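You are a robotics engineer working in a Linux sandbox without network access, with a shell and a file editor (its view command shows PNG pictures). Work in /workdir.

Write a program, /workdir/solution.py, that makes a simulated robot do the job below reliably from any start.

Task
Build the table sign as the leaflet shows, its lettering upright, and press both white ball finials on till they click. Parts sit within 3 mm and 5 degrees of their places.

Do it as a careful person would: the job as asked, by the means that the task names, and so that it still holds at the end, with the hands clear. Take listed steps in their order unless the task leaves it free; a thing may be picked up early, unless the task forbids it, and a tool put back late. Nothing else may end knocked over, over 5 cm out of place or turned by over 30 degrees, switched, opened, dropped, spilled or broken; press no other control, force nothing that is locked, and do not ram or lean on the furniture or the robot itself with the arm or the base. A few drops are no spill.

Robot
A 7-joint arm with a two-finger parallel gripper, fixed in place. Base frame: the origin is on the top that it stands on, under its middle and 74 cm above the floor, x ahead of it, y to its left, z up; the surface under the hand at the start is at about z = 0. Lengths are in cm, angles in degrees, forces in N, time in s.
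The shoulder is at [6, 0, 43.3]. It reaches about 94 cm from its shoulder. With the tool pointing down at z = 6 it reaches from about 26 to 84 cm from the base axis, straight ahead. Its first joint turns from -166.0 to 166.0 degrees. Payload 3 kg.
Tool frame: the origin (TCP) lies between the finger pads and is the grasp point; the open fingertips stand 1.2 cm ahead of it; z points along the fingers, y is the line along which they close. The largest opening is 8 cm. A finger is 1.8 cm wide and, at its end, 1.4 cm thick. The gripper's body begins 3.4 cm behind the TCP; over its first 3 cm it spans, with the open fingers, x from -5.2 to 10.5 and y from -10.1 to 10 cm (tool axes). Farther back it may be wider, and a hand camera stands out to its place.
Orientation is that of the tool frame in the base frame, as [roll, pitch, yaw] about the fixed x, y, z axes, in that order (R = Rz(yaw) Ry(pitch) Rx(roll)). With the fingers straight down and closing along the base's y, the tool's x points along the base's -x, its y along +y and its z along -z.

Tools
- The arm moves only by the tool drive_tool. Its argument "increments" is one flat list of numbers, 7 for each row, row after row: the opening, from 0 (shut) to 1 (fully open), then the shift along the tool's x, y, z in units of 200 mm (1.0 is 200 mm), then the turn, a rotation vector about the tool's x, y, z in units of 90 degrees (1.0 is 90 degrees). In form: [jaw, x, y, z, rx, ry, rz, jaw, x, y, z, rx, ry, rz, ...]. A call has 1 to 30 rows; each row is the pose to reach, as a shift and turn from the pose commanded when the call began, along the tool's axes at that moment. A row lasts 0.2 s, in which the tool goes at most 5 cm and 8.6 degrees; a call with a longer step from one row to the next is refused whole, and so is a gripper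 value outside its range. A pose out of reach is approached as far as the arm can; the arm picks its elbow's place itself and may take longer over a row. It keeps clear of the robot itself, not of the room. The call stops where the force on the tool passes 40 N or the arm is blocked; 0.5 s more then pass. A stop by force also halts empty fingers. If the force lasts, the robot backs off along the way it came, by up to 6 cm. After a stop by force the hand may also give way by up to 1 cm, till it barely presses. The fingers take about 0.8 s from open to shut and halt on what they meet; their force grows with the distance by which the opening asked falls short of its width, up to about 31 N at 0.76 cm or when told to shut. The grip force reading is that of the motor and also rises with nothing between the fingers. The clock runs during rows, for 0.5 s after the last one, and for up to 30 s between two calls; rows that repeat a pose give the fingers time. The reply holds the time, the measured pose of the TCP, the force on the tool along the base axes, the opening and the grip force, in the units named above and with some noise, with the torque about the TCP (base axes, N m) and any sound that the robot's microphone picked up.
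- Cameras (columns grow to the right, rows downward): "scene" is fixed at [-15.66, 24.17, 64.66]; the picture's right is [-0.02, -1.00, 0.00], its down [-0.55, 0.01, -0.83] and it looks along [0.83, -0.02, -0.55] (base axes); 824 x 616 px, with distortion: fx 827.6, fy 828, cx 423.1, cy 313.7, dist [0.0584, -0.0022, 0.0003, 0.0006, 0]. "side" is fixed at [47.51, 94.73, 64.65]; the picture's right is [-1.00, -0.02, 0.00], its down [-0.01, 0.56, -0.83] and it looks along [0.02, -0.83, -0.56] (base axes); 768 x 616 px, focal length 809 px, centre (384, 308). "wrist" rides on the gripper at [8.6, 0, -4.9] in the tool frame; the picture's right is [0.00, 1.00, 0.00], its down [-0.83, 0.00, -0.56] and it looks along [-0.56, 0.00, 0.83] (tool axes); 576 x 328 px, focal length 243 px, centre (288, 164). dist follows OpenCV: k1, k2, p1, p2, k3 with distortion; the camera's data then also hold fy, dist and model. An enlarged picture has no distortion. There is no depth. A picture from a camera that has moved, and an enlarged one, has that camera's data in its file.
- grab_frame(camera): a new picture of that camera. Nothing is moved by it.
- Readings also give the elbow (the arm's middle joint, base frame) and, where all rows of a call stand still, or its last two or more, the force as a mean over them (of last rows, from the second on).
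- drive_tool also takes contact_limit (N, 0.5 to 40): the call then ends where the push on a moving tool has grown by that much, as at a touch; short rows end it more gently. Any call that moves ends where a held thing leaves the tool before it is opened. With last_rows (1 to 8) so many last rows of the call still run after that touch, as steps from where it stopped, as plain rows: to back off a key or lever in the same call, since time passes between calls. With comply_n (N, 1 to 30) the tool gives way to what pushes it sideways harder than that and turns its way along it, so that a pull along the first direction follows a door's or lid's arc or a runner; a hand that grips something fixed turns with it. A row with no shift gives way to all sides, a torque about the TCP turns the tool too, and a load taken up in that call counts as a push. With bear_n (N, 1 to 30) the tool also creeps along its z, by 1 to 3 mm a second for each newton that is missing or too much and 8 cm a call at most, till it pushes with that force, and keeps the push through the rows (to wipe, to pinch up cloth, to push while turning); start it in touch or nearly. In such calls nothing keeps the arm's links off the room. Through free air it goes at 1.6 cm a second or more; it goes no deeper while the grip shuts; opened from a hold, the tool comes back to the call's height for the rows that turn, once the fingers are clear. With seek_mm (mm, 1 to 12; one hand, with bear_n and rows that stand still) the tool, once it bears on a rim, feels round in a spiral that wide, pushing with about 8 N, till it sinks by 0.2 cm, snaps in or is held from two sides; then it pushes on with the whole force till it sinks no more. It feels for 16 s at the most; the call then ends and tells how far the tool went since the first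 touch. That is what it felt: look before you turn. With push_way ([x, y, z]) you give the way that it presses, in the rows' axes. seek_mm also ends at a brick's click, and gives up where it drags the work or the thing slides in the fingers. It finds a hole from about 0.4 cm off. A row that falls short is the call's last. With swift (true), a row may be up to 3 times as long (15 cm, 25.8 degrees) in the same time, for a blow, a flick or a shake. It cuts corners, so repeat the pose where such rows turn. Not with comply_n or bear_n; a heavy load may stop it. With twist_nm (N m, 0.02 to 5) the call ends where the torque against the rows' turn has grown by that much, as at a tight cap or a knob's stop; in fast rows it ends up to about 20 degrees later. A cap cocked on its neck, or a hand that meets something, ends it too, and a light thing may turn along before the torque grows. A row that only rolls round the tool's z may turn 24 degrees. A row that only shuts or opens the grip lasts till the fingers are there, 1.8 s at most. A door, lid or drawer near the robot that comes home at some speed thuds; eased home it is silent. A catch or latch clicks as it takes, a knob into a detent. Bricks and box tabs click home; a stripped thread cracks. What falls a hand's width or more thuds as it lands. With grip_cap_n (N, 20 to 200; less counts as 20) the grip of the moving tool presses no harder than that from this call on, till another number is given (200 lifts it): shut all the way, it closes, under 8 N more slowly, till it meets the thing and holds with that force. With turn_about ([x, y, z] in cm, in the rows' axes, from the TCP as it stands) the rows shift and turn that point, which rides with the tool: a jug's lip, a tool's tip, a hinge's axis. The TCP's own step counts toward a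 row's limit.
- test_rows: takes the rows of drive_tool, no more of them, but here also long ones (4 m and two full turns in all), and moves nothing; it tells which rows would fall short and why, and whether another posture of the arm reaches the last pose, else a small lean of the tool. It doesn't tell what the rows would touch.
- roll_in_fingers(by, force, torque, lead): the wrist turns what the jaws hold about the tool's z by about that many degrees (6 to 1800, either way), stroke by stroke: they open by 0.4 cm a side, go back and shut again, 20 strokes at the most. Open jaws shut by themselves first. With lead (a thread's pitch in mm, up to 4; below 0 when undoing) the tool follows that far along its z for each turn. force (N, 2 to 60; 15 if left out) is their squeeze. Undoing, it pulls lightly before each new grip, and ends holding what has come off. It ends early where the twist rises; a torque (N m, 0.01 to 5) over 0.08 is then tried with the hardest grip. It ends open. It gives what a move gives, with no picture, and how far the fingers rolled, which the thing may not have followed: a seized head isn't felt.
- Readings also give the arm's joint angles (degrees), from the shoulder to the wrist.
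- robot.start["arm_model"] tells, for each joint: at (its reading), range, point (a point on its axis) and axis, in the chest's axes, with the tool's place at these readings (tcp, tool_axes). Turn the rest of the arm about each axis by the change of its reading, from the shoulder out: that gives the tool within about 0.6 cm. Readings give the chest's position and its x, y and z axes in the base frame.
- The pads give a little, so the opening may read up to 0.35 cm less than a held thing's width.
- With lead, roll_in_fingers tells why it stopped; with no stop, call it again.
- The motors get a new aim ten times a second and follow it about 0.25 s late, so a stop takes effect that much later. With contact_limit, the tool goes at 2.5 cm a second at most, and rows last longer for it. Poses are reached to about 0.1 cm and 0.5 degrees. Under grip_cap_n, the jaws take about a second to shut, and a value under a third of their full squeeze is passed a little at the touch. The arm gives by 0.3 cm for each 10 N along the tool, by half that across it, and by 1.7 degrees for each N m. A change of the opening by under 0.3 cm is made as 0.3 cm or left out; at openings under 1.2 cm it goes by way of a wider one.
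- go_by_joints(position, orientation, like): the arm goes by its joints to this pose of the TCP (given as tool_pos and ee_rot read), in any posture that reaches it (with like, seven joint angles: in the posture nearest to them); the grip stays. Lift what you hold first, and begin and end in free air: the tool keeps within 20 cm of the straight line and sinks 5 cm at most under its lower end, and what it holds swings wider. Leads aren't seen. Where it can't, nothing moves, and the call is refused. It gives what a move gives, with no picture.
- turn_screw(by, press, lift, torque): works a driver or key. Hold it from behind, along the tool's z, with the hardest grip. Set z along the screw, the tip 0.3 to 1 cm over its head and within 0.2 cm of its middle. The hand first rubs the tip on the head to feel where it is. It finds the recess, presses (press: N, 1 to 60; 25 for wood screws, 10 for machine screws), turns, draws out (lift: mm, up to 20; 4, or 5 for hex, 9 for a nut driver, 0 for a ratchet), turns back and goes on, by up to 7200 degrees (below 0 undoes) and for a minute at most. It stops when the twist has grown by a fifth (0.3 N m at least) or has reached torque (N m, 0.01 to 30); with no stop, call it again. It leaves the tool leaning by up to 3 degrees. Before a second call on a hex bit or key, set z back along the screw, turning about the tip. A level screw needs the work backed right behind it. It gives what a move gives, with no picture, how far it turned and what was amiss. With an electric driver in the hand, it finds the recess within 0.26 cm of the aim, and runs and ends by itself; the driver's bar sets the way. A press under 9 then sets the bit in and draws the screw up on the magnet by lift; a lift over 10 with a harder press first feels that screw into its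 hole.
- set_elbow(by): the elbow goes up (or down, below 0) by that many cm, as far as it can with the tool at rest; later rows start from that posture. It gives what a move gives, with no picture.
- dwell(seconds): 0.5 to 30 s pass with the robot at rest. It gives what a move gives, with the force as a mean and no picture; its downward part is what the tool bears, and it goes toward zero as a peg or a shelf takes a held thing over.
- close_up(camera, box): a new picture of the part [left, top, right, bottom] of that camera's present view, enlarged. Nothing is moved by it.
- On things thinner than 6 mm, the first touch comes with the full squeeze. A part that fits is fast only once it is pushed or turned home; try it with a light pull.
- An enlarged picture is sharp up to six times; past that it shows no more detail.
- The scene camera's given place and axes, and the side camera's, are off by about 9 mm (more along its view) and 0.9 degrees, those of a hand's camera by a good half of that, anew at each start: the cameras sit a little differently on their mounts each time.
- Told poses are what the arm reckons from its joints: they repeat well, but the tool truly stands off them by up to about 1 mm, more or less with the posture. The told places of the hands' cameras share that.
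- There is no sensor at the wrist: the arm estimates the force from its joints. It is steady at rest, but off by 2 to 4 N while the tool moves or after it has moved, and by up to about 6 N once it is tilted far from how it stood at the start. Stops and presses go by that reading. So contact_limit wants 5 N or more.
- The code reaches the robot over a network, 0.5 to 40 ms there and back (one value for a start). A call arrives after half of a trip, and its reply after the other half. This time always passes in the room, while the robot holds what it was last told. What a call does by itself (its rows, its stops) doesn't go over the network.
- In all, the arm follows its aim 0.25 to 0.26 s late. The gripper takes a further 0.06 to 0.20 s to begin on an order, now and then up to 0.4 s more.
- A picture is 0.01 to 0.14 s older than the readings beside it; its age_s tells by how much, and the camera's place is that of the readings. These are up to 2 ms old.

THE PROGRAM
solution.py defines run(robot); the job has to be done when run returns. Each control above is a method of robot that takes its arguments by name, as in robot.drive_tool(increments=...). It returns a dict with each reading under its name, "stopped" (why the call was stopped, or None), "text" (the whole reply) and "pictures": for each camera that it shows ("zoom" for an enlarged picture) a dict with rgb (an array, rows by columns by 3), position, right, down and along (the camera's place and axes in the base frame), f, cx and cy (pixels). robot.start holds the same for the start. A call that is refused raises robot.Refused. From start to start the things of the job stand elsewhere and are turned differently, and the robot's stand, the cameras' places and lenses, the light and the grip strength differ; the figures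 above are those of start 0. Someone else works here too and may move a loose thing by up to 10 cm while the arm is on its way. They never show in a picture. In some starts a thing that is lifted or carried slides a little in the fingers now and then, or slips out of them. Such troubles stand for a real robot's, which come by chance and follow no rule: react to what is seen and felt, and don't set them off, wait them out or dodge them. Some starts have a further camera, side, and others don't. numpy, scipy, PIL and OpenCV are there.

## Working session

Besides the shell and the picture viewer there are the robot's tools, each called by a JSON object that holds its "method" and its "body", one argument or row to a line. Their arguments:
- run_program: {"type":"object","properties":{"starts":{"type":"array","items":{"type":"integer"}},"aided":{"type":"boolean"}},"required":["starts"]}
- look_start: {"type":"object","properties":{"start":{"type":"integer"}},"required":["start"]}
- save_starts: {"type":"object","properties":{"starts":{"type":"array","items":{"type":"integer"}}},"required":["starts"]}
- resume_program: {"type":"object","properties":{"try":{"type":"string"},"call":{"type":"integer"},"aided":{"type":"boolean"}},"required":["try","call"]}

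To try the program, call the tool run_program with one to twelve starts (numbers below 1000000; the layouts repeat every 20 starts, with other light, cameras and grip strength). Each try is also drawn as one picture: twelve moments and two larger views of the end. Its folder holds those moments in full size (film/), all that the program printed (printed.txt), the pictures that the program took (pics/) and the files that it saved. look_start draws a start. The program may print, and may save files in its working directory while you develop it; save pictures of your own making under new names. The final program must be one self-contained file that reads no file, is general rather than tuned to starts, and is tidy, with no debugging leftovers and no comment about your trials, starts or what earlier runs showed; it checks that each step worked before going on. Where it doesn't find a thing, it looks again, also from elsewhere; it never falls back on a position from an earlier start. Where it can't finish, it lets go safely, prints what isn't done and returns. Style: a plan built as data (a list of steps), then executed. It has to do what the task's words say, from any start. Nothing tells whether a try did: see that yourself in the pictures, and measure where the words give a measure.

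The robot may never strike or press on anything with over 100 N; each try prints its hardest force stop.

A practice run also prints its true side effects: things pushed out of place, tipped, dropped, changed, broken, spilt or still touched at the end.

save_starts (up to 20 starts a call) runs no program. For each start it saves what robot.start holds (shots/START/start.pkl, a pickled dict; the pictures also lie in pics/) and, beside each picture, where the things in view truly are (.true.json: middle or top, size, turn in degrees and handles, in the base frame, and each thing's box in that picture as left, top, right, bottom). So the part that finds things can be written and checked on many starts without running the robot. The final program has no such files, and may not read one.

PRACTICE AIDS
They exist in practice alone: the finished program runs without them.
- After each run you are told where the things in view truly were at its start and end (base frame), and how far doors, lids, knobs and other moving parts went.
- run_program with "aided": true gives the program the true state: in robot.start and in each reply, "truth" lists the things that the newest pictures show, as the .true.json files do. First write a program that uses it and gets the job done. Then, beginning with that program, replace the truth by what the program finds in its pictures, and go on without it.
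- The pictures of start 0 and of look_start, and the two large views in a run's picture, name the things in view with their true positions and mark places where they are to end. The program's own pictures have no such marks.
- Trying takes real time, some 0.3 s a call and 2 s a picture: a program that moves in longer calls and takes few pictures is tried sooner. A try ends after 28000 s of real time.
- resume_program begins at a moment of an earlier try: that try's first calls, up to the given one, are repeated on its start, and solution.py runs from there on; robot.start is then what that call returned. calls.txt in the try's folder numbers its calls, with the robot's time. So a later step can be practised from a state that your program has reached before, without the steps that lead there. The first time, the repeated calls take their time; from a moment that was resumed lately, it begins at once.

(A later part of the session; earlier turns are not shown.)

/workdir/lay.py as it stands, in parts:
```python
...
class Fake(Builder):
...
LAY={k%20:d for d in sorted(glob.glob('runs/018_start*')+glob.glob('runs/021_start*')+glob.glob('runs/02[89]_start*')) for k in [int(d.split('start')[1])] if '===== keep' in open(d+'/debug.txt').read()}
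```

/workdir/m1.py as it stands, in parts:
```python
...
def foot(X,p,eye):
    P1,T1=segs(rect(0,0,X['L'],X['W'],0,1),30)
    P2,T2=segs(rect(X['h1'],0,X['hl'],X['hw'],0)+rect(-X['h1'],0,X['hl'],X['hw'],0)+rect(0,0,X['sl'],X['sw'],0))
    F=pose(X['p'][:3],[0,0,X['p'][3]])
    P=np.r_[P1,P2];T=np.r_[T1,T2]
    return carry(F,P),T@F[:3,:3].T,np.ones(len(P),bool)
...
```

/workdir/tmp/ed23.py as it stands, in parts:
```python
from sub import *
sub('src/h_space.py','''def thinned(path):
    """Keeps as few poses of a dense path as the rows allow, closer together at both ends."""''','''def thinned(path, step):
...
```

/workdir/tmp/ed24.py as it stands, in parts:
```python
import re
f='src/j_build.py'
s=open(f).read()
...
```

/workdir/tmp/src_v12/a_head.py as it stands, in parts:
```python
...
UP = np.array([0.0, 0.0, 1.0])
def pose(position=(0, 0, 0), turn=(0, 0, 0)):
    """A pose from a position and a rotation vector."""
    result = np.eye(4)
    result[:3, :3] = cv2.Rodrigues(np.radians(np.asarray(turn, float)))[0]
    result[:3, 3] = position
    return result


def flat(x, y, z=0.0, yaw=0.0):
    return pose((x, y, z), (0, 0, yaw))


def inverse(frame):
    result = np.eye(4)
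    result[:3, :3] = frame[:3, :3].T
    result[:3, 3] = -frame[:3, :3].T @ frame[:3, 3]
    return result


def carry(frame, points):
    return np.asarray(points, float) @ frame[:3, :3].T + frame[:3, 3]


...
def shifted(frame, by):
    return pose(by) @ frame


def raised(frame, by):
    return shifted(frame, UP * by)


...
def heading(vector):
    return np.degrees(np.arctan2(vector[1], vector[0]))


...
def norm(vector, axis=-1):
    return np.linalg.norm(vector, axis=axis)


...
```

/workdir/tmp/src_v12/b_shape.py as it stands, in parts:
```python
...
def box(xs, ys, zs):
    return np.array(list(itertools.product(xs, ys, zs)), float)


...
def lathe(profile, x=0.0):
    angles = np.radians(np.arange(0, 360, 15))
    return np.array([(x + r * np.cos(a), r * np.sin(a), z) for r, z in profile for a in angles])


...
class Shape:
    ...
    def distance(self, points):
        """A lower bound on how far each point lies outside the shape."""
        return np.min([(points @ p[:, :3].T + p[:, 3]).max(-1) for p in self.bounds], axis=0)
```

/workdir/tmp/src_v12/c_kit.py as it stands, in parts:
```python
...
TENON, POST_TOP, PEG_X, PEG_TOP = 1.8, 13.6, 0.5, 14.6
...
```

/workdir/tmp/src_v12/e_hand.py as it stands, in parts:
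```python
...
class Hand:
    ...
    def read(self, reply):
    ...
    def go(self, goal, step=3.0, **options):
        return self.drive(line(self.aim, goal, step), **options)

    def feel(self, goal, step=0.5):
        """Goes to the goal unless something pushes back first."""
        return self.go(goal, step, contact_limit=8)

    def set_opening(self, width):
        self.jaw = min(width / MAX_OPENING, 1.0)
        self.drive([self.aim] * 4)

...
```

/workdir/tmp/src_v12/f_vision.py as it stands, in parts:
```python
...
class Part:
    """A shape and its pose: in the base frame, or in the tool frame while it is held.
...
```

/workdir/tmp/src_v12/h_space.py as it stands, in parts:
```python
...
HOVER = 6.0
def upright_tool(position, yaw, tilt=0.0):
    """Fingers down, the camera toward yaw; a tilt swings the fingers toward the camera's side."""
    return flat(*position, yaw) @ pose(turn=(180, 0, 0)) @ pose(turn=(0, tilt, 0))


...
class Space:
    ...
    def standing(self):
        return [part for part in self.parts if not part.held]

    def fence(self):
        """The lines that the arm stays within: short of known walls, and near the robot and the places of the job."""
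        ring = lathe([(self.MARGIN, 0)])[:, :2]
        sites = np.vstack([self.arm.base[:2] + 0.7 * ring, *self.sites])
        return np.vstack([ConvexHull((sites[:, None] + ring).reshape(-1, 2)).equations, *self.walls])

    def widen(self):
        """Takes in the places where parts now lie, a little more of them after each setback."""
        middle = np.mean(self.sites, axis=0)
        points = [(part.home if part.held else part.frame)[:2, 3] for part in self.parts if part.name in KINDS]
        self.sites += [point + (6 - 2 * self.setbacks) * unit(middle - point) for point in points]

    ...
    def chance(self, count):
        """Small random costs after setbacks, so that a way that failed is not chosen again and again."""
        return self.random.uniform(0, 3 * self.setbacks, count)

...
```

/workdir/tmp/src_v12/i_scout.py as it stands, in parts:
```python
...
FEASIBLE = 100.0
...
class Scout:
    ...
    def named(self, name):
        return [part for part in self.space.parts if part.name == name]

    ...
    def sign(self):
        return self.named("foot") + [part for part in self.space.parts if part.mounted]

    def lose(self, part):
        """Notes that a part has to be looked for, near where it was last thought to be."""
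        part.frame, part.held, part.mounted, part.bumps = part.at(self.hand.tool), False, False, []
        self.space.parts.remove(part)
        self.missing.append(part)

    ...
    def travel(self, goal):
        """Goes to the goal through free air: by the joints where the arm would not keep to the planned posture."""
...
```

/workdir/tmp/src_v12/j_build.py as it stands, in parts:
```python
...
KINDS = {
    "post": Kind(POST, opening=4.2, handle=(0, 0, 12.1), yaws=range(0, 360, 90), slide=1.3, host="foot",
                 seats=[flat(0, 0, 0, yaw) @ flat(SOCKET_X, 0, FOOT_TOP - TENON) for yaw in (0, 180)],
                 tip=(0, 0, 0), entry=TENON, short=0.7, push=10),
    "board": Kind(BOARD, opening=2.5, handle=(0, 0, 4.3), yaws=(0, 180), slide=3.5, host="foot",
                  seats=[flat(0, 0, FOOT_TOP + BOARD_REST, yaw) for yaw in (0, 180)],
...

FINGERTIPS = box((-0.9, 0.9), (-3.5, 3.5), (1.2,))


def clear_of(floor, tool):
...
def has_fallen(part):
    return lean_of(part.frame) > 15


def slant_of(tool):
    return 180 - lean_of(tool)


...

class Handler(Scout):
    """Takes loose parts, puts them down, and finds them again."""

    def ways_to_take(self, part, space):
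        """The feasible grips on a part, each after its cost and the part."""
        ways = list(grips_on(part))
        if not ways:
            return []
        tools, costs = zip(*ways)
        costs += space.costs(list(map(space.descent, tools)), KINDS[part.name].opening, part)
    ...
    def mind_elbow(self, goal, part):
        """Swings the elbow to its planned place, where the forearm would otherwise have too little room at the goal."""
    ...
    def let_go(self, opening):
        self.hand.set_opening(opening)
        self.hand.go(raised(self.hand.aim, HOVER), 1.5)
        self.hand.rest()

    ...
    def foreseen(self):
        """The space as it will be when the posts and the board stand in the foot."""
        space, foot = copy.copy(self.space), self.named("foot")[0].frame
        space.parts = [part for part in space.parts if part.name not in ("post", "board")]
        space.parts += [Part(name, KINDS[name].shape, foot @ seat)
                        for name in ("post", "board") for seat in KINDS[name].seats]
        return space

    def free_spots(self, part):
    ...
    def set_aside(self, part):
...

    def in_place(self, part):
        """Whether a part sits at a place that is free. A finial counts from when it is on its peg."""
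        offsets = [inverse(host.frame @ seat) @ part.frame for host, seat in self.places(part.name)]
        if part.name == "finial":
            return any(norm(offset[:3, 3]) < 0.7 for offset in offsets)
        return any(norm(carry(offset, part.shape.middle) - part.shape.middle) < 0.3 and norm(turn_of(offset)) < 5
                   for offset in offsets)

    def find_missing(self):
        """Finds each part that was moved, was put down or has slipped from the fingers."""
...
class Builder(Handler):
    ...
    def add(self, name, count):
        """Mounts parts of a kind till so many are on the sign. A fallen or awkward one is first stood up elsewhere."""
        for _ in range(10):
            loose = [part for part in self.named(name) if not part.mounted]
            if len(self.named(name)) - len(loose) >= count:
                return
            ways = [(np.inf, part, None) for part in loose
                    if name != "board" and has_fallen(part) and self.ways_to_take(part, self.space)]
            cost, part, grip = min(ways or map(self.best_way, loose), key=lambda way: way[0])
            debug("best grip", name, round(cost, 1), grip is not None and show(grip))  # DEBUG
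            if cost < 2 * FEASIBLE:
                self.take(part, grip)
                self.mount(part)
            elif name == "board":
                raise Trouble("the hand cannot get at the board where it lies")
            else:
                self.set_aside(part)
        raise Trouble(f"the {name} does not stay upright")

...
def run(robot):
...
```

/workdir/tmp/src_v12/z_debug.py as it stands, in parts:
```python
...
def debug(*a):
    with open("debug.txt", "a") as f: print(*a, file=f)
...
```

```bash
cd /workdir && cat src/d_arm.py; sed -n 165,400p src/i_scout.py
```

```text
# ---------------------------------------------------------------- the arm's geometry

ELBOW_SWAY = 0.15
"""How readily the elbow swings aside, against the other joints."""


class Arm:
    """Kinematics of the arm, for many postures at once. Postures are planned with the elbow on top."""

    def __init__(self, start):
        model = start["arm_model"]
        chest = np.eye(4)
        chest[:3, :3], chest[:3, 3] = np.array(start["chest axes"]).T, start["chest position"]
        self.at = np.array(model["at"], float)
        self.low, self.high = np.array(model["range"], float).T
        self.points = carry(chest, model["point"])
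        self.axes = unit(np.array(model["axis"]) @ chest[:3, :3].T)
        self.tool = np.eye(4)
        self.tool[:3, :3] = Rotation.from_matrix(chest[:3, :3] @ np.array(model["tool_axes"]).T).as_matrix()
        self.tool[:3, 3] = carry(chest, model["tcp"])
        self.base = self.points[0] * (1, 1, 0)

    def chain(self, joints):
        """The tool's pose and each joint's point and axis."""
        frame = np.tile(np.eye(4), (len(joints), 1, 1))
        points, axes = np.zeros((2, len(joints), 7, 3))
        for k, angles in enumerate((joints - self.at).T):
            points[:, k] = frame[:, :3, :3] @ self.points[k] + frame[:, :3, 3]
            axes[:, k] = frame[:, :3, :3] @ self.axes[k]
            step = np.tile(np.eye(4), (len(joints), 1, 1))
            step[:, :3, :3] = Rotation.from_rotvec(angles[:, None] * self.axes[k], degrees=True).as_matrix()
            step[:, :3, 3] = self.points[k] - step[:, :3, :3] @ self.points[k]
            frame = frame @ step
        return frame @ self.tool, points, axes

    def solve(self, goals, seed=None):
        """Joint angles for each goal, and by how much they miss it."""
        goals = np.asarray(goals)
        low, high = self.low + 3, self.high - 3
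        low[3], low[5], low[6], high[6] = 38, 8, -720, 720
        if seed is None:
            bearing = heading((goals[:, :3, 3] - self.base).T)
            joints = np.tile([0.0, 15, 0, 120, 0, 50, 0], (len(goals), 1))
            joints[:, 0] = bearing
            joints[:, 6] = wrap(bearing - heading(-goals[:, :3, 0].T))
        else:
            joints = np.broadcast_to(seed, (len(goals), 7)).astype(float)
        for _ in range(20):
            tools, points, axes = self.chain(joints)
            turn = Rotation.from_matrix(goals[:, :3, :3] @ tools[:, :3, :3].transpose(0, 2, 1)).as_rotvec()
            error = np.c_[goals[:, :3, 3] - tools[:, :3, 3], 40 * turn]
            rates = np.concatenate([np.cross(axes, tools[:, None, :3, 3] - points), 40 * axes], axis=2)
            rates[:, 2] *= ELBOW_SWAY
            for _ in range(2):
                square = rates @ rates.transpose(0, 2, 1) + 4 * np.eye(7)
                step = np.degrees(np.linalg.solve(square, rates @ error[..., None])[..., 0])
                rates[((joints <= low) & (step < 0)) | ((joints >= high) & (step > 0))] = 0
            step[:, 2] *= ELBOW_SWAY
            joints = np.clip(joints + np.clip(step, -20, 20), low, high)
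        if seed is None:
            middle = (self.low[6] + self.high[6]) / 2
            joints[:, 6] = middle + wrap(joints[:, 6] - middle)
        return joints, norm(error)

    def lifts(self, tool, height):
        """Poses that take the tool straight up to a height, swerving where the wrist would crowd the shoulder."""
        def crowding(frame):
            wrist = carry(frame, -21 * UP) - self.points[1]
            return max(0.0, 8.8 + np.sqrt(max(0.0, 25 ** 2 - wrist[2] ** 2)) - norm(wrist[:2]))

        rise, outward = height - tool[2, 3], unit((tool[:3, 3] - self.base) * (1, 1, 0))
        poses = [raised(tool, rise * share) for share in (0.35, 0.7, 1) if rise > 0.5]
        return [shifted(frame, outward * max(0.0, crowding(frame) - crowding(tool))) for frame in poses]

    def strain(self, joints, miss):
        """A cost that grows near joint limits, a stretched elbow and a straight wrist."""
        spare = np.minimum(joints - self.low, self.high - joints)
        spare[:, 3] = np.minimum(2.5 * (self.high[3] - joints[:, 3]), joints[:, 3] - 33)
        spare[:, 5] = np.minimum(spare[:, 5], joints[:, 5])
        cost = (np.maximum(1 - spare / 25, 0) ** 2).sum(1) * 12 + (joints[:, 4] / 60) ** 4
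        return cost + np.where((miss > 0.15) | (spare.min(1) < 7), 1000 + miss, 0)


def hand_balls(opening):
    """The hand as balls in the tool frame: x, y, z and radius."""
    half = opening / 2
    balls = [(8.8, 0, -5.7, 2.3), (5.5, 0, -7.5, 1.5), (0, 0, -15, 7.5)]
    balls += [(-3.4, y, z, 2) for y in (-1.2, 1.2) for z in (-5.6, -8)]
    balls += [(x, y, -4.9, 1.5) for x in (-1, 1) for y in np.linspace(-8.8, 8.8, 13)]
    balls += [(0, y, -7.6, 3.2) for y in np.linspace(-7.2, 7.2, 7)]
    for side in (-1, 1):
        balls += [(x, side * (half + y), z, 0.42) for x in (-0.5, 0.5) for y in (0.4, 1.05) for z in (0.8, 0)]
        balls += [(x, side * (half + y), z, 0.7) for x in (-0.35, 0.35)
                  for y, z in ((1.35, -1.2), (1.7, -2.4), (2.3, -2.8))]
    return np.array(balls)

    def vantage(self, bearing, radius, turn=0, tilt=10):
        """A high pose from which the wrist camera looks outward over the table."""
        bearing = np.clip(bearing, -112, 112)
        outward = flat(0, 0, 0, bearing)[:3, 0]
        self.space.sites.append((self.arm.base + (radius - 4) * outward)[:2])
        return upright_tool(self.arm.base + radius * outward + UP * SURVEY_HEIGHT, bearing + 180 + turn, tilt)

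    def overhead(self, point, turn=0):
        """A high pose from which the wrist camera looks down at a point."""
        way = point[:2] - self.arm.base[:2]
        return self.vantage(heading(way), np.clip(norm(way) - 4, 30, 64), turn, 22)

    def tour(self, near=None):
        """Moves from one vantage to the next and yields the view from each."""
        def stops():
            if near is not None:
                yield from (self.overhead(near, turn) for turn in (0, 80, -80))
            yield from (self.vantage(self.bearing + aside, 38, -aside / 2) for aside in (0, -28, 28))
            for part in self.named("rack") + self.named("easel") + self.named("foot"):
                yield from (self.overhead(part.middle(), turn) for turn in (70, -70))
            yield from (self.vantage(self.bearing + aside, 34) for aside in (-60, 60, -100, 100))

        for goal in stops():
            if self.space.costs([[goal]], self.hand.opening)[0] < FEASIBLE and self.visit(goal):
                TAG[0] = "wide"  # DEBUG
                yield self.eyes.whole()

    def around(self, point, take):
        """Aims the camera at a point from three sides, and returns the views that take gives there."""
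        yaws, tilts = np.array(list(itertools.product(range(0, 360, 20), (-6, 6, 20)))).T
        tools = []
        for yaw, tilt in zip(yaws, tilts):
            camera = upright_tool((0, 0, 0), yaw, tilt) @ self.eyes.seat
            eye = point + camera[:3, 2] * (SIDE_VIEW_HEIGHT - point[2]) / camera[2, 2]
            tools.append(upright_tool(eye - camera[:3, 3], yaw, tilt))
        costs = self.space.costs([[tool] for tool in tools], self.hand.opening) + tilts / 3
        costs += 40 * self.space.hidden([tool @ self.eyes.seat for tool in tools], point)
        views = []
        while len(views) < 3 and costs.min() < FEASIBLE:
            best = costs.argmin()
            if self.visit(tools[best]):
                TAG[0] = "around"  # DEBUG
                views.append(take())
                costs += 30 * np.maximum(1 - np.abs(wrap(yaws - yaws[best])) / 110, 0)
            costs[best] = np.inf
        return views

    def spots(self, name, view, least, moved=()):
        """The likeliest places of a thing in a view, leaving out those where something else is known to be."""
        others = [part for part in self.space.standing() if part not in moved]
        found = spot(PATTERNS[name], [view], self.arm.base, 92)
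        for frame, score in itertools.islice(found, 8):
            top = carry(frame, UP[None] * PATTERNS[name].outlines[0][0])
            if score > least and not any(part.hides(view.eye, top, 0)[0] for part in others):
                debug("spot", name, show(frame), round(score, 2))  # DEBUG
                yield frame

    def sightings(self, name, view, least):
        """Yields what looks like a thing in the view from where the hand stands, and also in an enlarged picture."""
        for frame in itertools.islice(self.spots(name, view, 0.62 if name == "finial" else 0.45), 3):
            parts = [Part(label, shape, frame @ place) for label, shape, place in GROUPS[name]]
            points = np.vstack([carry(part.frame, part.shape.corners) for part in parts])
            if view.shows(view.project(points)).mean() > 0.6:
                views = [self.eyes.close(points, 1.5)]
                if self.measure(parts, views, on_table(0.4, 0.01 if name == "finial" else 2.5), least):
                    yield parts, views

    def recognise(self, name, view):
        """Takes note of one more thing of a kind, if the view shows one."""
        for parts, views in self.sightings(name, view, 0.7):
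            self.space.parts += parts
            self.space.sites.append(parts[0].middle()[:2])
            for post in parts[1:] if name == "rack" else ():
                self.check_groove(post, views)
            return True
        return False

    def check_groove(self, post, views):
        """Turns the post round if the views fit that better. Tells whether it did."""
        ways = [post.frame, post.frame @ flat(0, 0, 0, 180)]
        qualities = []
        for post.frame in ways:
            qualities.append(self.compare([post], views, on_table(0.1, 0.5)).quality)
        turned = qualities[1] > qualities[0]
        post.frame = ways[int(turned)]
        return turned

    def find_leaflets(self, views):
        for frame, _ in itertools.islice(spot(PATTERNS["leaflet"], views, self.arm.base, 115), 4):
            leaflet = Part("leaflet", LEAFLET, frame)
            match = self.compare([leaflet], views, on_table(1.2, 2))
            leaflet.frame = match.change @ frame
            new = all(norm((leaflet.frame - other.frame)[:2, 3]) > 20 for other in self.named("leaflet"))
            if new and match.quality >= 0.55 and match.count > 30:
                self.space.parts.append(leaflet)

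    def survey(self):
        """Finds the foot, both stands with what they hold, and the leaflets."""
        scene = self.eyes.whole("scene")
        sight = scene.eye - scene.frame[:3, 2] * scene.eye[2] / scene.frame[2, 2]
        foot = next(self.spots("foot", scene, 0.58), pose(sight))
        self.bearing = heading(foot[:3, 3] - self.arm.base)
        self.unfold()
        self.overviews, unseen = [], ["fingers"]
        for view in self.tour():
            if not self.overviews:
                if not self.calibrate():
                    continue
                view = self.eyes.whole()
            self.overviews.append(view)
            unseen = [name for name in LANDMARKS if not (self.named(name) or self.recognise(name, view))]
            if len(self.overviews) >= 3 and not unseen:
                self.find_leaflets(self.overviews)
                if self.named("leaflet") or len(self.overviews) > 6:
                    return
        raise Trouble(f"the {' and the '.join(unseen or ['leaflet'])} could not be seen")

    def find_finials(self):
        for view in itertools.chain([self.eyes.whole()], self.tour()):
            self.overviews.append(view)
            while len(self.named("finial")) < 2 and self.recognise("finial", view):
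                pass
            if len(self.named("finial")) == 2:
                return
        raise Trouble("not both finials could be seen")

    def find_wall(self):
        """Looks toward the wall behind the rack, which begins where no more table is seen past the leaflets."""
        rack = self.named("rack")[0].frame
        rack = rack @ flat(0, 0, 0, 180 * (carry(inverse(rack), self.arm.base)[0] > 0))
        back = rack[:2, 0]
        if self.visit(self.vantage(heading(back), 32)):
            self.overviews.append(self.eyes.whole())
            self.find_leaflets(self.overviews[-1:])
        corners = [carry(inverse(rack) @ leaflet.frame, LEAFLET.corners) for leaflet in self.named("leaflet")]
        depths = max((points[:, 0].max() for points in corners), default=30) + np.arange(40)
        rows = carry(rack, box(depths, range(-90, 91), [0])).reshape(len(depths), -1, 3)
        bare = self.bare(rows).any(0).sum(1)
        depth = depths[np.argmin(bare > max(5, bare[0] / 3))] - 1
        self.space.walls = [np.r_[back, -back @ rack[:2, 3] - depth]]
        debug("wall", depths[0].round(1), depth.round(1), [(inverse(rack) @ p.frame)[:2, 3].round() for p in self.named("leaflet")])  # DEBUG

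    def find_sign(self):
        """Finds the foot, with all that it carries, after it was moved."""
        sign = self.sign()
        old = [part.frame for part in sign]
        for view in self.tour(sign[0].middle()):
            for frame in itertools.islice(self.spots("foot", view, 0.4, sign), 2):
                if frame[:3, 0] @ old[0][:3, 0] < 0:
                    frame = frame @ flat(0, 0, 0, 180)
                for part, was in zip(sign, old):
                    part.frame = frame @ inverse(old[0]) @ was
                if self.measure(sign, self.pictures(sign[0], slack=2), on_table(0.4, 2.5), 0.7):
                    return self.space.sites.append(frame[:2, 3])
                for part, was in zip(sign, old):
                    part.frame = was
        raise Trouble("the foot could not be found again")

    def table_tint(self):
        """The tint of the table, from where it shows close round the foot and the stands."""
        steps = np.arange(-10, 11, 2.0)
        points = np.vstack([carry(self.named(name)[0].frame, box(steps, steps, [0])) for name in LANDMARKS])
        tints = [view.tint_at(points[None])[0][~blocked(view.eye, points, self.space.standing())]
                 for view in self.overviews]
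        return np.nanmedian(np.concatenate(tints))

    def bare(self, points):
        """For each overview, which of the points, in rows and columns, show as bare table."""
        return np.abs(np.array([view.tint_at(points) for view in self.overviews]) - self.table_tint()) < 0.2

    def leads(self, part, likely):
        """Yields sets of guesses at the pose of a missing part, each set about one place: the likely poses first."""
        near = part.middle()
        yield from ([frame] for frame in likely if norm((carry(frame, part.shape.middle) - near)[:2]) < 5)
        if part.name == "finial":
            for view in self.tour(near):
                middles = [parts[0].middle() for parts, _ in self.sightings("finial", view, 0.45)]
                yield from map(ball_guesses, middles)
        else:
            for aside in (np.zeros(3), *lathe([(18, 0)])[::6]):
                middle = near * (1, 1, 0) + aside + 3 * UP
                views = self.around(middle, self.eyes.whole)
                if len(views) > 1 and part.name == "post":
                    yield from standing_posts(views, middle, self.named("post"))
                    yield from itertools.starmap(post_guesses, fallen_posts(views, middle))
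                elif len(views) > 1:
                    yield from ([frame] for frame in fallen_boards(views, middle, self.table_tint()))

    def register(self, parts, views):
        """Takes out each view's small error of aim, so that all show the parts where they are thought to be."""
        middle = np.mean([part.middle() for part in parts], axis=0)
        for view in views:
            change = self.compare(parts, [view], on_table(0.3, 0.01)).change
            view.centre = view.centre + view.project(carry(change, middle)) - view.project(middle)

    def examine(self, part, guesses):
        """Looks at a place from three sides, and gives the part the pose that explains most of the edges there."""
        def rate(guess, spread, search):
            match = self.compare([guess], views, spread, search)
            guess.frame = match.change @ guess.frame
            return (match.quality - 0.45) * match.count, match.quality

        guesses = [Part(part.name, part.shape, frame) for frame in guesses]
        points = np.vstack([carry(guess.frame, part.shape.corners) for guess in guesses])
        views = self.around(guesses[0].middle(), lambda: self.eyes.close(points, 1.5))
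        if part.name == "finial":
            self.register(guesses[:1], views)
            guesses.sort(key=lambda guess: rate(guess, (0.06, 0.06, 0.06, 6, 6, 6), False))
        else:
            guesses.sort(key=lambda guess: rate(guess, (1, 1, 1, 5, 5, 8), True))
        ratings = {}
        for guess in guesses[-3:]:
            self.register([guess], views)
            ratings[guess] = rate(guess, (0.05, 0.05, 0.05, 3, 3, 3), True)
        best = max(ratings, key=ratings.get)
        debug("EXAMINED", part.name, "q %.2f" % ratings[best][1], best.middle().round(2), "lean %.0f" % lean_of(best.frame), [(round(lean_of(g.frame)), round(r[0])) for g, r in ratings.items()], truth(part.name))  # DEBUG
        found = np.all(np.array(ratings[best]) >= CONVINCING[part.name])
        if found:
            part.frame = by_lettering(best.frame, views, self.space.standing()) if part.name == "board" else best.frame
        return found
```

```bash
cd /workdir && cat build.sh; cat x8.py; echo ------; cat x9.py; echo -----; cat src/z_debug.py; cat src/a_head.py src/b_shape.py | sed -n 1,200p
```

```text
#!/bin/bash
cd /workdir; cat src/z_debug.py $(LC_ALL=C ls src/[a-w]*_*.py) > solution.py; python3 -m py_compile solution.py && python3 -c "exec(open('solution.py').read())"

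# deliberate drops, to practise the recovery
DROPS = {"post": 1, "finial": 1}
_bring = Builder.bring
def bring(self, part):
    if DROPS.get(part.name):
        DROPS[part.name] -= 1
        rnd = np.random.default_rng(int(abs(ROBOT[0].start["tool_pos"][0]) * 100) + len(LOG))
        hand = self.hand
        way = (self.named("foot")[0].frame[:3, 3] - part.home[:3, 3]) * (1, 1, 0)
        low = lowest(part.at(hand.tool), part.shape.corners)
        hand.go(raised(hand.aim, 20 - low))
        hand.go(shifted(hand.aim, way * rnd.uniform(0.1, 0.6)))
        hand.go(hand.aim @ pose(turn=(0, rnd.uniform(-9, 9), 0)))
        v = unit(way) * 1.5
        hand.jaw = 0.4
        hand.drive([shifted(hand.aim, v * k) for k in (1, 2, 3)])
        hand.set_opening(0)
        ROBOT[0].dwell(seconds=1.5)
        debug("DROPPED", truth(part.name, "scene"))
        self.check_grip()
    return _bring(self, part)
Builder.bring = bring
------

# deliberate drop of the board on its way, then pictures
class Done(BaseException): pass
def drop_on_way(self, part):
    hand = self.hand
    rnd = np.random.default_rng(int(abs(ROBOT[0].start["tool_pos"][0]) * 100) + len(LOG))
    places, costs = self.place_costs(part.name, [inverse(part.frame)])
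    host, seat = places[costs.argmin()]
    place = host.frame @ seat
    goal = raised(place, 20 - lowest(place, part.shape.corners)) @ inverse(part.frame)
    across, down = self.space.route(hand.joints, hand.aim, goal, hand.opening, part)
    poses = thinned([hand.aim, *self.arm.chain(between(across, 1))[0]], 1.2)
    k = int(rnd.uniform(0.15, 1.0) * len(poses))
    k = min(k, 25)
    steps = [inverse(hand.aim) @ p for p in poses[:k + 3]]
    rows = [[0.0 if i < k else 0.1, *(s[:3, 3] / 20), *(turn_of(s) / 90)] for i, s in enumerate(steps)]
    hand.read(ROBOT[0].drive_tool(increments=np.ravel(rows).tolist()))
    hand.rest()
    hand.jaw = 0.2
    hand.drive([hand.aim] * 3)
    hand.set_opening(0)
    ROBOT[0].dwell(seconds=1.5)
    debug("DROPPED", k, len(poses), hand.tool[:3, 3].round(), truth("", "scene"))
_bring = Builder.bring
def bring(self, part):
    if part.name == "board":
        drop_on_way(self, part)
        self.lose(part)
        import pickle
        pickle.dump(dict(parts=[(p.name, p.frame, p.mounted, p.home) for p in self.space.parts], missing=[(p.name, p.frame, p.mounted, p.home) for p in self.missing],
                         sites=self.space.sites, mount=self.eyes.mount, seat=self.eyes.seat, bearing=self.bearing, first=len(LOG), joints=self.hand.joints), open("state.pkl", "wb"))
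        ROBOT[0].dwell(seconds=0.77)
        middle = part.middle() * (1, 1, 0) + 3 * UP
        self.around(middle, self.eyes.whole)
        t = truth("board", "wrist") or truth("board", "scene")
        debug("BOARD", t)
        if t:
            c = np.array(t[0][1])
            self.around(c, lambda: self.eyes.close(c + box((-8, 8), (-8, 8), (0,)), 1.5))
        save_log()
        raise Done
    return _bring(self, part)
Builder.bring = bring
_run = run
def run(robot):
    try: _run(robot)
    except Done: pass
-----
LOG = []
def debug(*a):
    with open("debug.txt", "a") as f: print(*a, file=f)
def logged(view):
    LOG.append(dict(picture=view.picture, camera=view.camera, tool=view.tool, frame=view.frame, opening=view.opening, tag=TAG[0]))
    return view
TAG = [""]
def save_log():
    import pickle
    pickle.dump(LOG, open("log.pkl", "wb"))
ROBOT = []
def start_debug(robot):
    ROBOT.append(robot)
def truth(name, cam="wrist"):
    robot = ROBOT[0]
    if "truth" not in robot.start: return ""
    name = dict(board="chalk").get(name, name)
    return [(t["name"].split()[-1][-5:], t["centre"], t["yaw"], t["tilt"]) for t in robot.grab_frame(camera=cam)["truth"] if name in t["name"] and "letter" not in t["name"]]
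def show(f): return np.round(f[:3, 3], 2).tolist(), np.round(turn_of(f), 1).tolist()
"""Build the table sign: two posts into the foot, the board into their grooves, a finial on each post.

Lengths are in cm, angles in degrees, forces in N. A pose is a 4 x 4 matrix in the base frame.
"""
import copy
import functools
import itertools
from collections import namedtuple

import cv2
import numpy as np
from scipy.spatial import ConvexHull
from scipy.spatial.transform import Rotation


class Trouble(Exception):
    """A step did not work; the message says what was seen or felt."""


# ---------------------------------------------------------------- poses

UP = np.array([0.0, 0.0, 1.0])


def pose(position=(0, 0, 0), turn=(0, 0, 0)):
    """A pose from a position and a rotation vector."""
    result = np.eye(4)
    result[:3, :3] = cv2.Rodrigues(np.radians(np.asarray(turn, float)))[0]
    result[:3, 3] = position
    return result


def flat(x, y, z=0.0, yaw=0.0):
    return pose((x, y, z), (0, 0, yaw))


def inverse(frame):
    result = np.eye(4)
    result[:3, :3] = frame[:3, :3].T
    result[:3, 3] = -frame[:3, :3].T @ frame[:3, 3]
    return result


def carry(frame, points):
    return np.asarray(points, float) @ frame[:3, :3].T + frame[:3, 3]


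def lowest(frame, points):
    return carry(frame, points)[:, 2].min()


def shifted(frame, by):
    return pose(by) @ frame


def raised(frame, by):
    return shifted(frame, UP * by)


def turn_of(frame):
    return Rotation.from_matrix(frame[:3, :3]).as_rotvec(degrees=True)


def heading(vector):
    return np.degrees(np.arctan2(vector[1], vector[0]))


def lean_of(frame):
    return np.degrees(np.arccos(np.clip(frame[2, 2], -1, 1)))


def levelled(frame):
    return flat(*frame[:3, 3], heading(frame[:3, 0]))


def wrap(angle):
    return (angle + 180) % 360 - 180


def norm(vector, axis=-1):
    return np.linalg.norm(vector, axis=axis)


def unit(vector):
    vector = np.asarray(vector, float)
    return vector / np.maximum(norm(vector)[..., None], 1e-9)


# ---------------------------------------------------------------- shapes

def box(xs, ys, zs):
    return np.array(list(itertools.product(xs, ys, zs)), float)


def prism(outline, zs):
    return np.array([(x, y, z) for x, y in outline for z in zs], float)


def rounded(length, width, radius):
    angles = np.radians(np.arange(4)[:, None] * 90 + np.linspace(0, 90, 4)).ravel()
    corners = np.repeat([(1, 1), (-1, 1), (-1, -1), (1, -1)], 4, 0) * (length / 2 - radius, width / 2 - radius)
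    return corners + radius * np.c_[np.cos(angles), np.sin(angles)]


def lathe(profile, x=0.0):
    angles = np.radians(np.arange(0, 360, 15))
    return np.array([(x + r * np.cos(a), r * np.sin(a), z) for r, z in profile for a in angles])


def rim(x, length, width, z):
    """The edges of a rectangular opening in a top face."""
    corners = np.array([(1, 1, 0), (-1, 1, 0), (-1, -1, 0), (1, -1, 0)]) * (length / 2, width / 2, 0) + (x, 0, z)
    return [(a, b, UP, UP, True) for a, b in zip(corners, np.roll(corners, -1, 0))]


def solid_edges(corners):
    """The edges of a convex solid: both ends, the normals of both faces, and whether it is a crease."""
    hull = ConvexHull(corners)
    edges = []
    for face, others in enumerate(hull.neighbors):
        for k, other in enumerate(others):
            one, two = hull.equations[face, :3], hull.equations[other, :3]
            if other > face and one @ two < 0.9999:
                a, b = corners[np.delete(hull.simplices[face], k)]
                edges.append((a, b, one, two, one @ two < 0.5))
    return edges


COMPASS = unit([way for way in itertools.product(range(-2, 3), repeat=3) if max(map(abs, way)) == 2])


class Shape:
    """Convex solids that block sight and the hand, and points on the edges that a camera can see."""

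    def __init__(self, solids, edges=None, spacing=0.25):
        self.solids = solids
        self.planes = [np.unique(ConvexHull(s).equations.round(4), axis=0) for s in solids]
        self.bounds = [np.vstack([p, np.c_[COMPASS, -(s @ COMPASS.T).max(0)]]) for p, s in zip(self.planes, solids)]
        self.corners = np.vstack(solids)
        self.middle = (self.corners.min(0) + self.corners.max(0)) / 2
        self.radius = norm(self.corners - self.middle).max()
        if edges is None:
            edges = [edge for solid in solids for edge in solid_edges(solid)]
        rows = []
        for a, b, one, two, crease in edges:
            count = max(1, round(norm(b - a) / spacing))
            for share in (np.arange(count) + 0.5) / count:
                rows.append(np.r_[a + share * (b - a), unit(b - a), one, two, crease])
        rows = np.array(rows).reshape(-1, 13)
        self.points, self.tangents, self.one, self.two = np.split(rows[:, :12], 4, axis=1)
        self.crease = rows[:, 12] > 0

    def facing(self, eye):
        sight = unit(eye - self.points)
        one, two = (sight * self.one).sum(1) > 0, (sight * self.two).sum(1) > 0
        return (one != two) | (self.crease & one)

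    def hides(self, eye, points, margin):
        """Which points have one of the solids, grown by the margin, between them and the eye."""
        hidden = np.zeros(len(points), bool)
        for planes in self.planes:
            start = points @ planes[:, :3].T + planes[:, 3] - margin
            rate = (eye - points) @ planes[:, :3].T
            cross = -start / np.where(np.abs(rate) < 1e-9, 1e-9, rate)
            enter = np.where(rate <= -1e-9, cross, 0).max(1, initial=0)
            leave = np.where(rate > -1e-9, cross, 1).min(1, initial=1)
            hidden |= enter < leave
        return hidden

    def distance(self, points):
        """A lower bound on how far each point lies outside the shape."""
        return np.min([(points @ p[:, :3].T + p[:, 3]).max(-1) for p in self.bounds], axis=0)
```

```bash
cd /workdir && cat lay.py; ls shots | tr '\n' ' '; ls tmp/*.py | tr '\n' ' '; sed -n 1,60p src/fa_spot.py | head -5; grep -n "def blocked" -A8 src/*.py
```

```text
exec(open('off.py').read())
import re,ast
def parse(d):
    parts={}; L=[]; balls=[]; sites=[]
    for l in open(d+'/debug.txt'):
        if l.startswith('===== keep'): break
        m=re.match(r"fit (\[.*?\])  q ([\d.]+) .* -> (\(.*\)) n(\d+)",l)
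        if not m: continue
        n=ast.literal_eval(m[1])[0]; q=float(m[2]); f=pose(*ast.literal_eval(m[3]))
        if n in('foot','rack','easel') and q>=0.7 and n not in parts: parts[n]=f
        if n=='leaflet' and q>=0.55 and all(norm((f-g)[:2,3])>20 for g in L): L.append(f)
        if n=='finial' and q>=0.7: balls.append(f)
    return parts,L,balls[:2]
class Fake(Builder):
    def __init__(self,d):
        s=pickle.load(open('shots/0/start.pkl','rb'))
        self.arm=Arm(s); self.space=Space(self.arm); self.missing=[]
        class E: pass
        self.eyes=E(); self.eyes.seat=inverse(Hand.__new__(Hand).__class__ and (lambda h:(h.read(s),h.tool)[1])(type('H',(Hand,),dict(__init__=lambda x:setattr(x,'clicks',0)))()))@camera_pose(s['pictures']['wrist'])
        parts,L,balls=parse(d)
        for n,f in parts.items():
            self.space.parts+=[Part(a,b,f@c) for a,b,c in GROUPS[n]]; self.space.sites.append(f[:2,3])
        self.space.parts+=[Part('leaflet',LEAFLET,f) for f in L]+[Part('finial',BALL,f) for f in balls]
        self.space.sites+=[f[:2,3] for f in balls]
        self.bearing=heading(parts['foot'][:3,3]-self.arm.base)
        for a in (0,-28,28): self.vantage(self.bearing+a,38)
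LAY={k%20:d for d in sorted(glob.glob('runs/018_start*')+glob.glob('runs/021_start*')+glob.glob('runs/02[89]_start*')) for k in [int(d.split('start')[1])] if '===== keep' in open(d+'/debug.txt').read()}
0 1 10 11 12 13 14 15 16 17 18 19 2 3 306 307 310 311 314 315 317 326 330 331 334 335 337 346 350 351 354 357 374 394 4 403 405 411 412 413 414 415 416 417 418 419 425 431 432 433 434 435 436 437 438 439 445 451 452 453 454 455 456 457 458 459 465 471 474 475 477 485 494 495 497 5 6 7 8 9 tmp/bz.py tmp/bz2.py tmp/cam.py tmp/drift.py tmp/drop.py tmp/ed1.py tmp/ed10.py tmp/ed11.py tmp/ed12.py tmp/ed13.py tmp/ed14.py tmp/ed15.py tmp/ed16.py tmp/ed17.py tmp/ed18.py tmp/ed19.py tmp/ed2.py tmp/ed20.py tmp/ed21.py tmp/ed22.py tmp/ed23.py tmp/ed24.py tmp/ed3.py tmp/ed4.py tmp/ed5.py tmp/ed6.py tmp/ed7.py tmp/ed8.py tmp/ed9.py tmp/final_v1.py tmp/final_v2.py tmp/final_v3.py tmp/force.py tmp/ins.py tmp/ins2.py tmp/leaf2.py tmp/lean.py tmp/mast.py tmp/mkstate.py tmp/mkstate2.py tmp/q.py tmp/r1.py tmp/r2.py tmp/r3.py tmp/r4.py tmp/rep.py tmp/room.py tmp/seat.py tmp/seat2.py tmp/slips.py tmp/stand.py tmp/stand2.py tmp/stand3.py tmp/stand4.py tmp/stand5.py tmp/stand6.py tmp/t.py tmp/t2.py tmp/t3.py tmp/t4.py tmp/t5.py tmp/t538.py tmp/tail538.py tmp/tail546.py tmp/top.py tmp/up1.py tmp/up2.py tmp/up3.py tmp/v554.py tmp/wall.py tmp/wall2.py tmp/wall3.py tmp/y.py tmp/y7.py 

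# ---------------------------------------------------------------- spotting things in wide pictures

Pattern = namedtuple("Pattern", "outlines cell yaws shade", defaults=["warmth"])
src/fa_spot.py:75:def blocked(eye, points, parts):
src/fa_spot.py-76-    """Which points have one of the parts between them and the eye."""
src/fa_spot.py-77-    return np.any([part.hides(eye, points, 0.3) for part in parts], axis=0)
src/fa_spot.py-78-
src/fa_spot.py-79-
src/fa_spot.py-80-def standing_posts(views, middle, known):
src/fa_spot.py-81-    """Yields, for whatever looks like an upright post and is not a known one, the poses in which it may stand."""
src/fa_spot.py-82-    for frame, score in itertools.islice(spot(PATTERNS["post"], views, middle, 30), 2):
src/fa_spot.py-83-        if score > 0.45 and all(norm((frame - post.frame)[:2, 3]) > 1.5 for post in known):
```

{"method": "save_starts", "body": {
  "starts": [619,621]
}}

```text
shots/619: start.pkl, pics/000_scene.true.json, pics/000_wrist.true.json, pics/000_side.true.json
shots/621: start.pkl, pics/000_scene.true.json, pics/000_wrist.true.json, pics/000_side.true.json
```

```bash
cd /workdir && cat > tmp/ed25.py <<'EOF'
f='src/j_build.py'
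s=open(f).read()
def sub(a,b):
    global s
    assert s.count(a)==1,(a,s.count(a))
    s=s.replace(a,b)
sub('''class Handler(Scout):
    """Takes loose''','''def touches_on(post):
    """The tool's poses that set the shut fingertips on top of a lying post, each with what it costs to press so."""
    along = heading(post.frame[:3, 2])
    for z, aside, yaw, tilt in itertools.product((3, 5.5, 8, 10, 12.5), (-0.4, 0, 0.4), range(0, 360, 30), DRAG_TILTS):
        top = carry(post.frame, UP * z) + UP + flat(0, 0, 0, along)[:3, 1] * aside
        tool = upright_tool(top, along + yaw, tilt) @ pose((0.75 * np.sign(tilt), 0, -1.2))
        yield tool, abs(z - 8) / 2 + 5 * abs(aside) + tilt ** 2 / 120


class Handler(Scout):
    """Takes loose''')
sub('''FINGERTIPS = box((-0.9, 0.9), (-3.5, 3.5), (1.2,))
''','''FINGERTIPS = box((-0.9, 0.9), (-3.5, 3.5), (1.2,))
DRAG_TILTS = (-30, -15, 0, 15, 30)
''')
sub('''        space, foot = copy.copy(self.space), self.named("foot")[0].frame
        space.parts = [part for part in space.parts if part.name not in ("post", "board")]
        space.parts += [Part(name, KINDS[name].shape, foot @ seat)
                        for name in ("post", "board") for seat in KINDS[name].seats]
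        return space
''','''        foot = self.named("foot")[0].frame
        built = [Part(name, KINDS[name].shape, foot @ seat) for name in ("post", "board") for seat in KINDS[name].seats]
        return self.space.changed(self.named("post") + self.named("board"), built)
''')
sub('''    def in_place(self, part):
''','''    def slides(self, post):
        """Shifts along the bare table that take a lying post past everything, each after its cost; the best first."""
        shifts = lathe([(length, 0) for length in (4, 8, 12)])
        core = carry(post.frame, np.linspace(0.5, PEG_TOP - 0.5, 12)[:, None] * UP)
        swept = core + shifts[:, None, None] * np.linspace(0, 1, 13)[:, None, None]
        gaps = np.min([other.shape.distance(carry(inverse(other.frame), swept)).min(-1)
                       for other in self.space.standing() if other is not post], axis=0)
        bare = self.bare(swept[:, -1] * (1, 1, 0)).mean(2).max(0)
        costs = 3 * np.maximum(8 - gaps[:, -1], 0) + 60 * (1 - bare) + norm(shifts) / 2 + self.space.chance(len(shifts))
        free = gaps.min(1) > np.minimum(gaps[:, 0] - 0.1, 1.5)
        return sorted(zip(costs[free], shifts[free]), key=lambda slide: slide[0])

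    def plan_drag(self, post):
        """The cost, the tool's pose and the shift that drag a lying post to where the fingers best get round it."""
        tools, costs = map(np.array, zip(*touches_on(post)))
        costs += self.space.costs(list(map(self.space.descent, tools)), 0, post)
        best = [k for k in np.argsort(costs)[:40] if costs[k] < FEASIBLE]
        plans = []
        for cost, shift in self.slides(post)[:24] if best else ():
            runs = [[shifted(tools[k], shift * share) for share in (0.25, 0.5, 0.75, 1)] for k in best]
            runs = [[*run, raised(run[-1], HOVER)] for run in runs]
            totals = costs[best] + self.space.costs(runs, 0, post)
            if totals.min() < FEASIBLE:
                there = Part(post.name, post.shape, shifted(post.frame, shift))
                ways = self.ways_to_take(there, self.space.changed([post], [there]))
                cost += totals.min() + min((way[0] for way in ways), default=FEASIBLE)
                plans.append((cost, tools[best[totals.argmin()]], shift))
        return min(plans, key=lambda plan: plan[0], default=(np.inf, None, None))

    def drag(self, post, tool, shift):
        """Presses lightly on a lying post with the shut fingertips and slides it along the table."""
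        hand = self.hand
        hand.set_opening(0)
        self.travel(raised(tool, HOVER))
        self.mind_elbow(tool, post)
        hand.go(raised(tool, 2))
        if not hand.feel(raised(tool, -0.8), 0.3):
            start = hand.tool
            hand.go(raised(start, -0.2))
            hand.go(shifted(hand.aim, shift), 0.5, contact_limit=20)
            debug("dragged", shift.round(1), (hand.tool - start)[:3, 3].round(2), hand.force, (start - tool)[:3, 3].round(2))  # DEBUG
            post.frame = shifted(post.frame, (hand.tool - start)[:3, 3] * (1, 1, 0))
        post.home = post.frame
        self.lose(post)
        self.let_go(0)
        self.find_missing()
        self.space.widen()

    def help_up(self, part):
        """Takes a fallen part a step nearer to standing. Tells whether the hand had room for that."""
        if self.ways_to_take(part, self.space):
            self.set_aside(part)
            return True
        cost, tool, shift = self.plan_drag(part) if part.name == "post" else (np.inf, None, None)
        if cost < np.inf:
            self.drag(part, tool, shift)
        return cost < np.inf

    def in_place(self, part):
''')
sub('''            ways = [(np.inf, part, None) for part in loose
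                    if name != "board" and has_fallen(part) and self.ways_to_take(part, self.space)]
            cost, part, grip = min(ways or map(self.best_way, loose), key=lambda way: way[0])
''','''            if name != "board" and any(self.help_up(part) for part in loose if has_fallen(part)):
                continue
            cost, part, grip = min(map(self.best_way, loose), key=lambda way: way[0])
''')
open(f,'w').write(s)
f='src/h_space.py'
s=open(f).read()
sub('''    def fence(self):
''','''    def changed(self, gone, come):
        """The space as it would be with some parts gone and others in it."""
        space = copy.copy(self)
        space.parts = [part for part in self.parts if part not in gone] + come
        return space

    def fence(self):
''')
open(f,'w').write(s)
EOF
python3 tmp/ed25.py
cat > tmp/drag1.py <<'EOF'
exec(open('lay.py').read())
import time,sys
rnd=np.random.default_rng(int(sys.argv[1]))
Fake.bare=lambda self,p: np.ones((1,)+p.shape[:-1],bool)
tot=tight=ok=good=0
for k in sorted(LAY)[int(sys.argv[1])::2]:
    for trial in range(14):
        b=Fake(LAY[k]); foot=b.named('foot')[0].frame; rack=b.named('rack')[0].frame
        post,other=b.named('post')
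        if rnd.random()<0.5: other.frame=foot@KINDS['post'].seats[rnd.integers(2)]; other.mounted=True
        for _ in range(200):
            c=rack[:3,3]+(foot-rack)[:3,3]*rnd.uniform(0,1.1)+rnd.normal(0,7,3)*(1,1,0)
            roll=90*rnd.integers(4)
            fr=flat(c[0],c[1],1.1 if roll%180==0 else 0.9,rnd.uniform(0,360))@pose(turn=(0,90,0))@flat(0,0,-7.3,roll)
            core=carry(fr,np.linspace(0.5,14,28)[:,None]*UP)
            g=min(o.shape.distance(carry(inverse(o.frame),core)).min() for o in b.space.parts if o is not post)
            if 0.9<g<3: break
        post.frame=fr; b.space.widen(); b.space.setbacks=1; tot+=1
        if b.ways_to_take(post,b.space): continue
        tight+=1; t=time.time(); log=[]
        for leg in range(3):
            cost,tool,shift=b.plan_drag(post)
            if tool is None: log.append('none'); break
            log.append('%.0f/%.0f/sl%.0f'%(cost,norm(shift),slant_of(tool)))
            post.frame=shifted(post.frame,shift); b.space.widen()
            if b.ways_to_take(post,b.space): good+=1; break
        print(k,'gap %.1f'%g,'r %.0f'%norm(c[:2]),log,'%.1fs'%(time.time()-t),flush=True)
print(tot,tight,good)
EOF
(python3 tmp/drag1.py 0 > tmp/d0.txt 2>&1 &  python3 tmp/drag1.py 1 > tmp/d1.txt 2>&1; wait); cat tmp/d0.txt tmp/d1.txt
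```

```text
Still running in the background as job /tmp/bash_jobs.1000/bb190551f1f9 (pid 19408).
```

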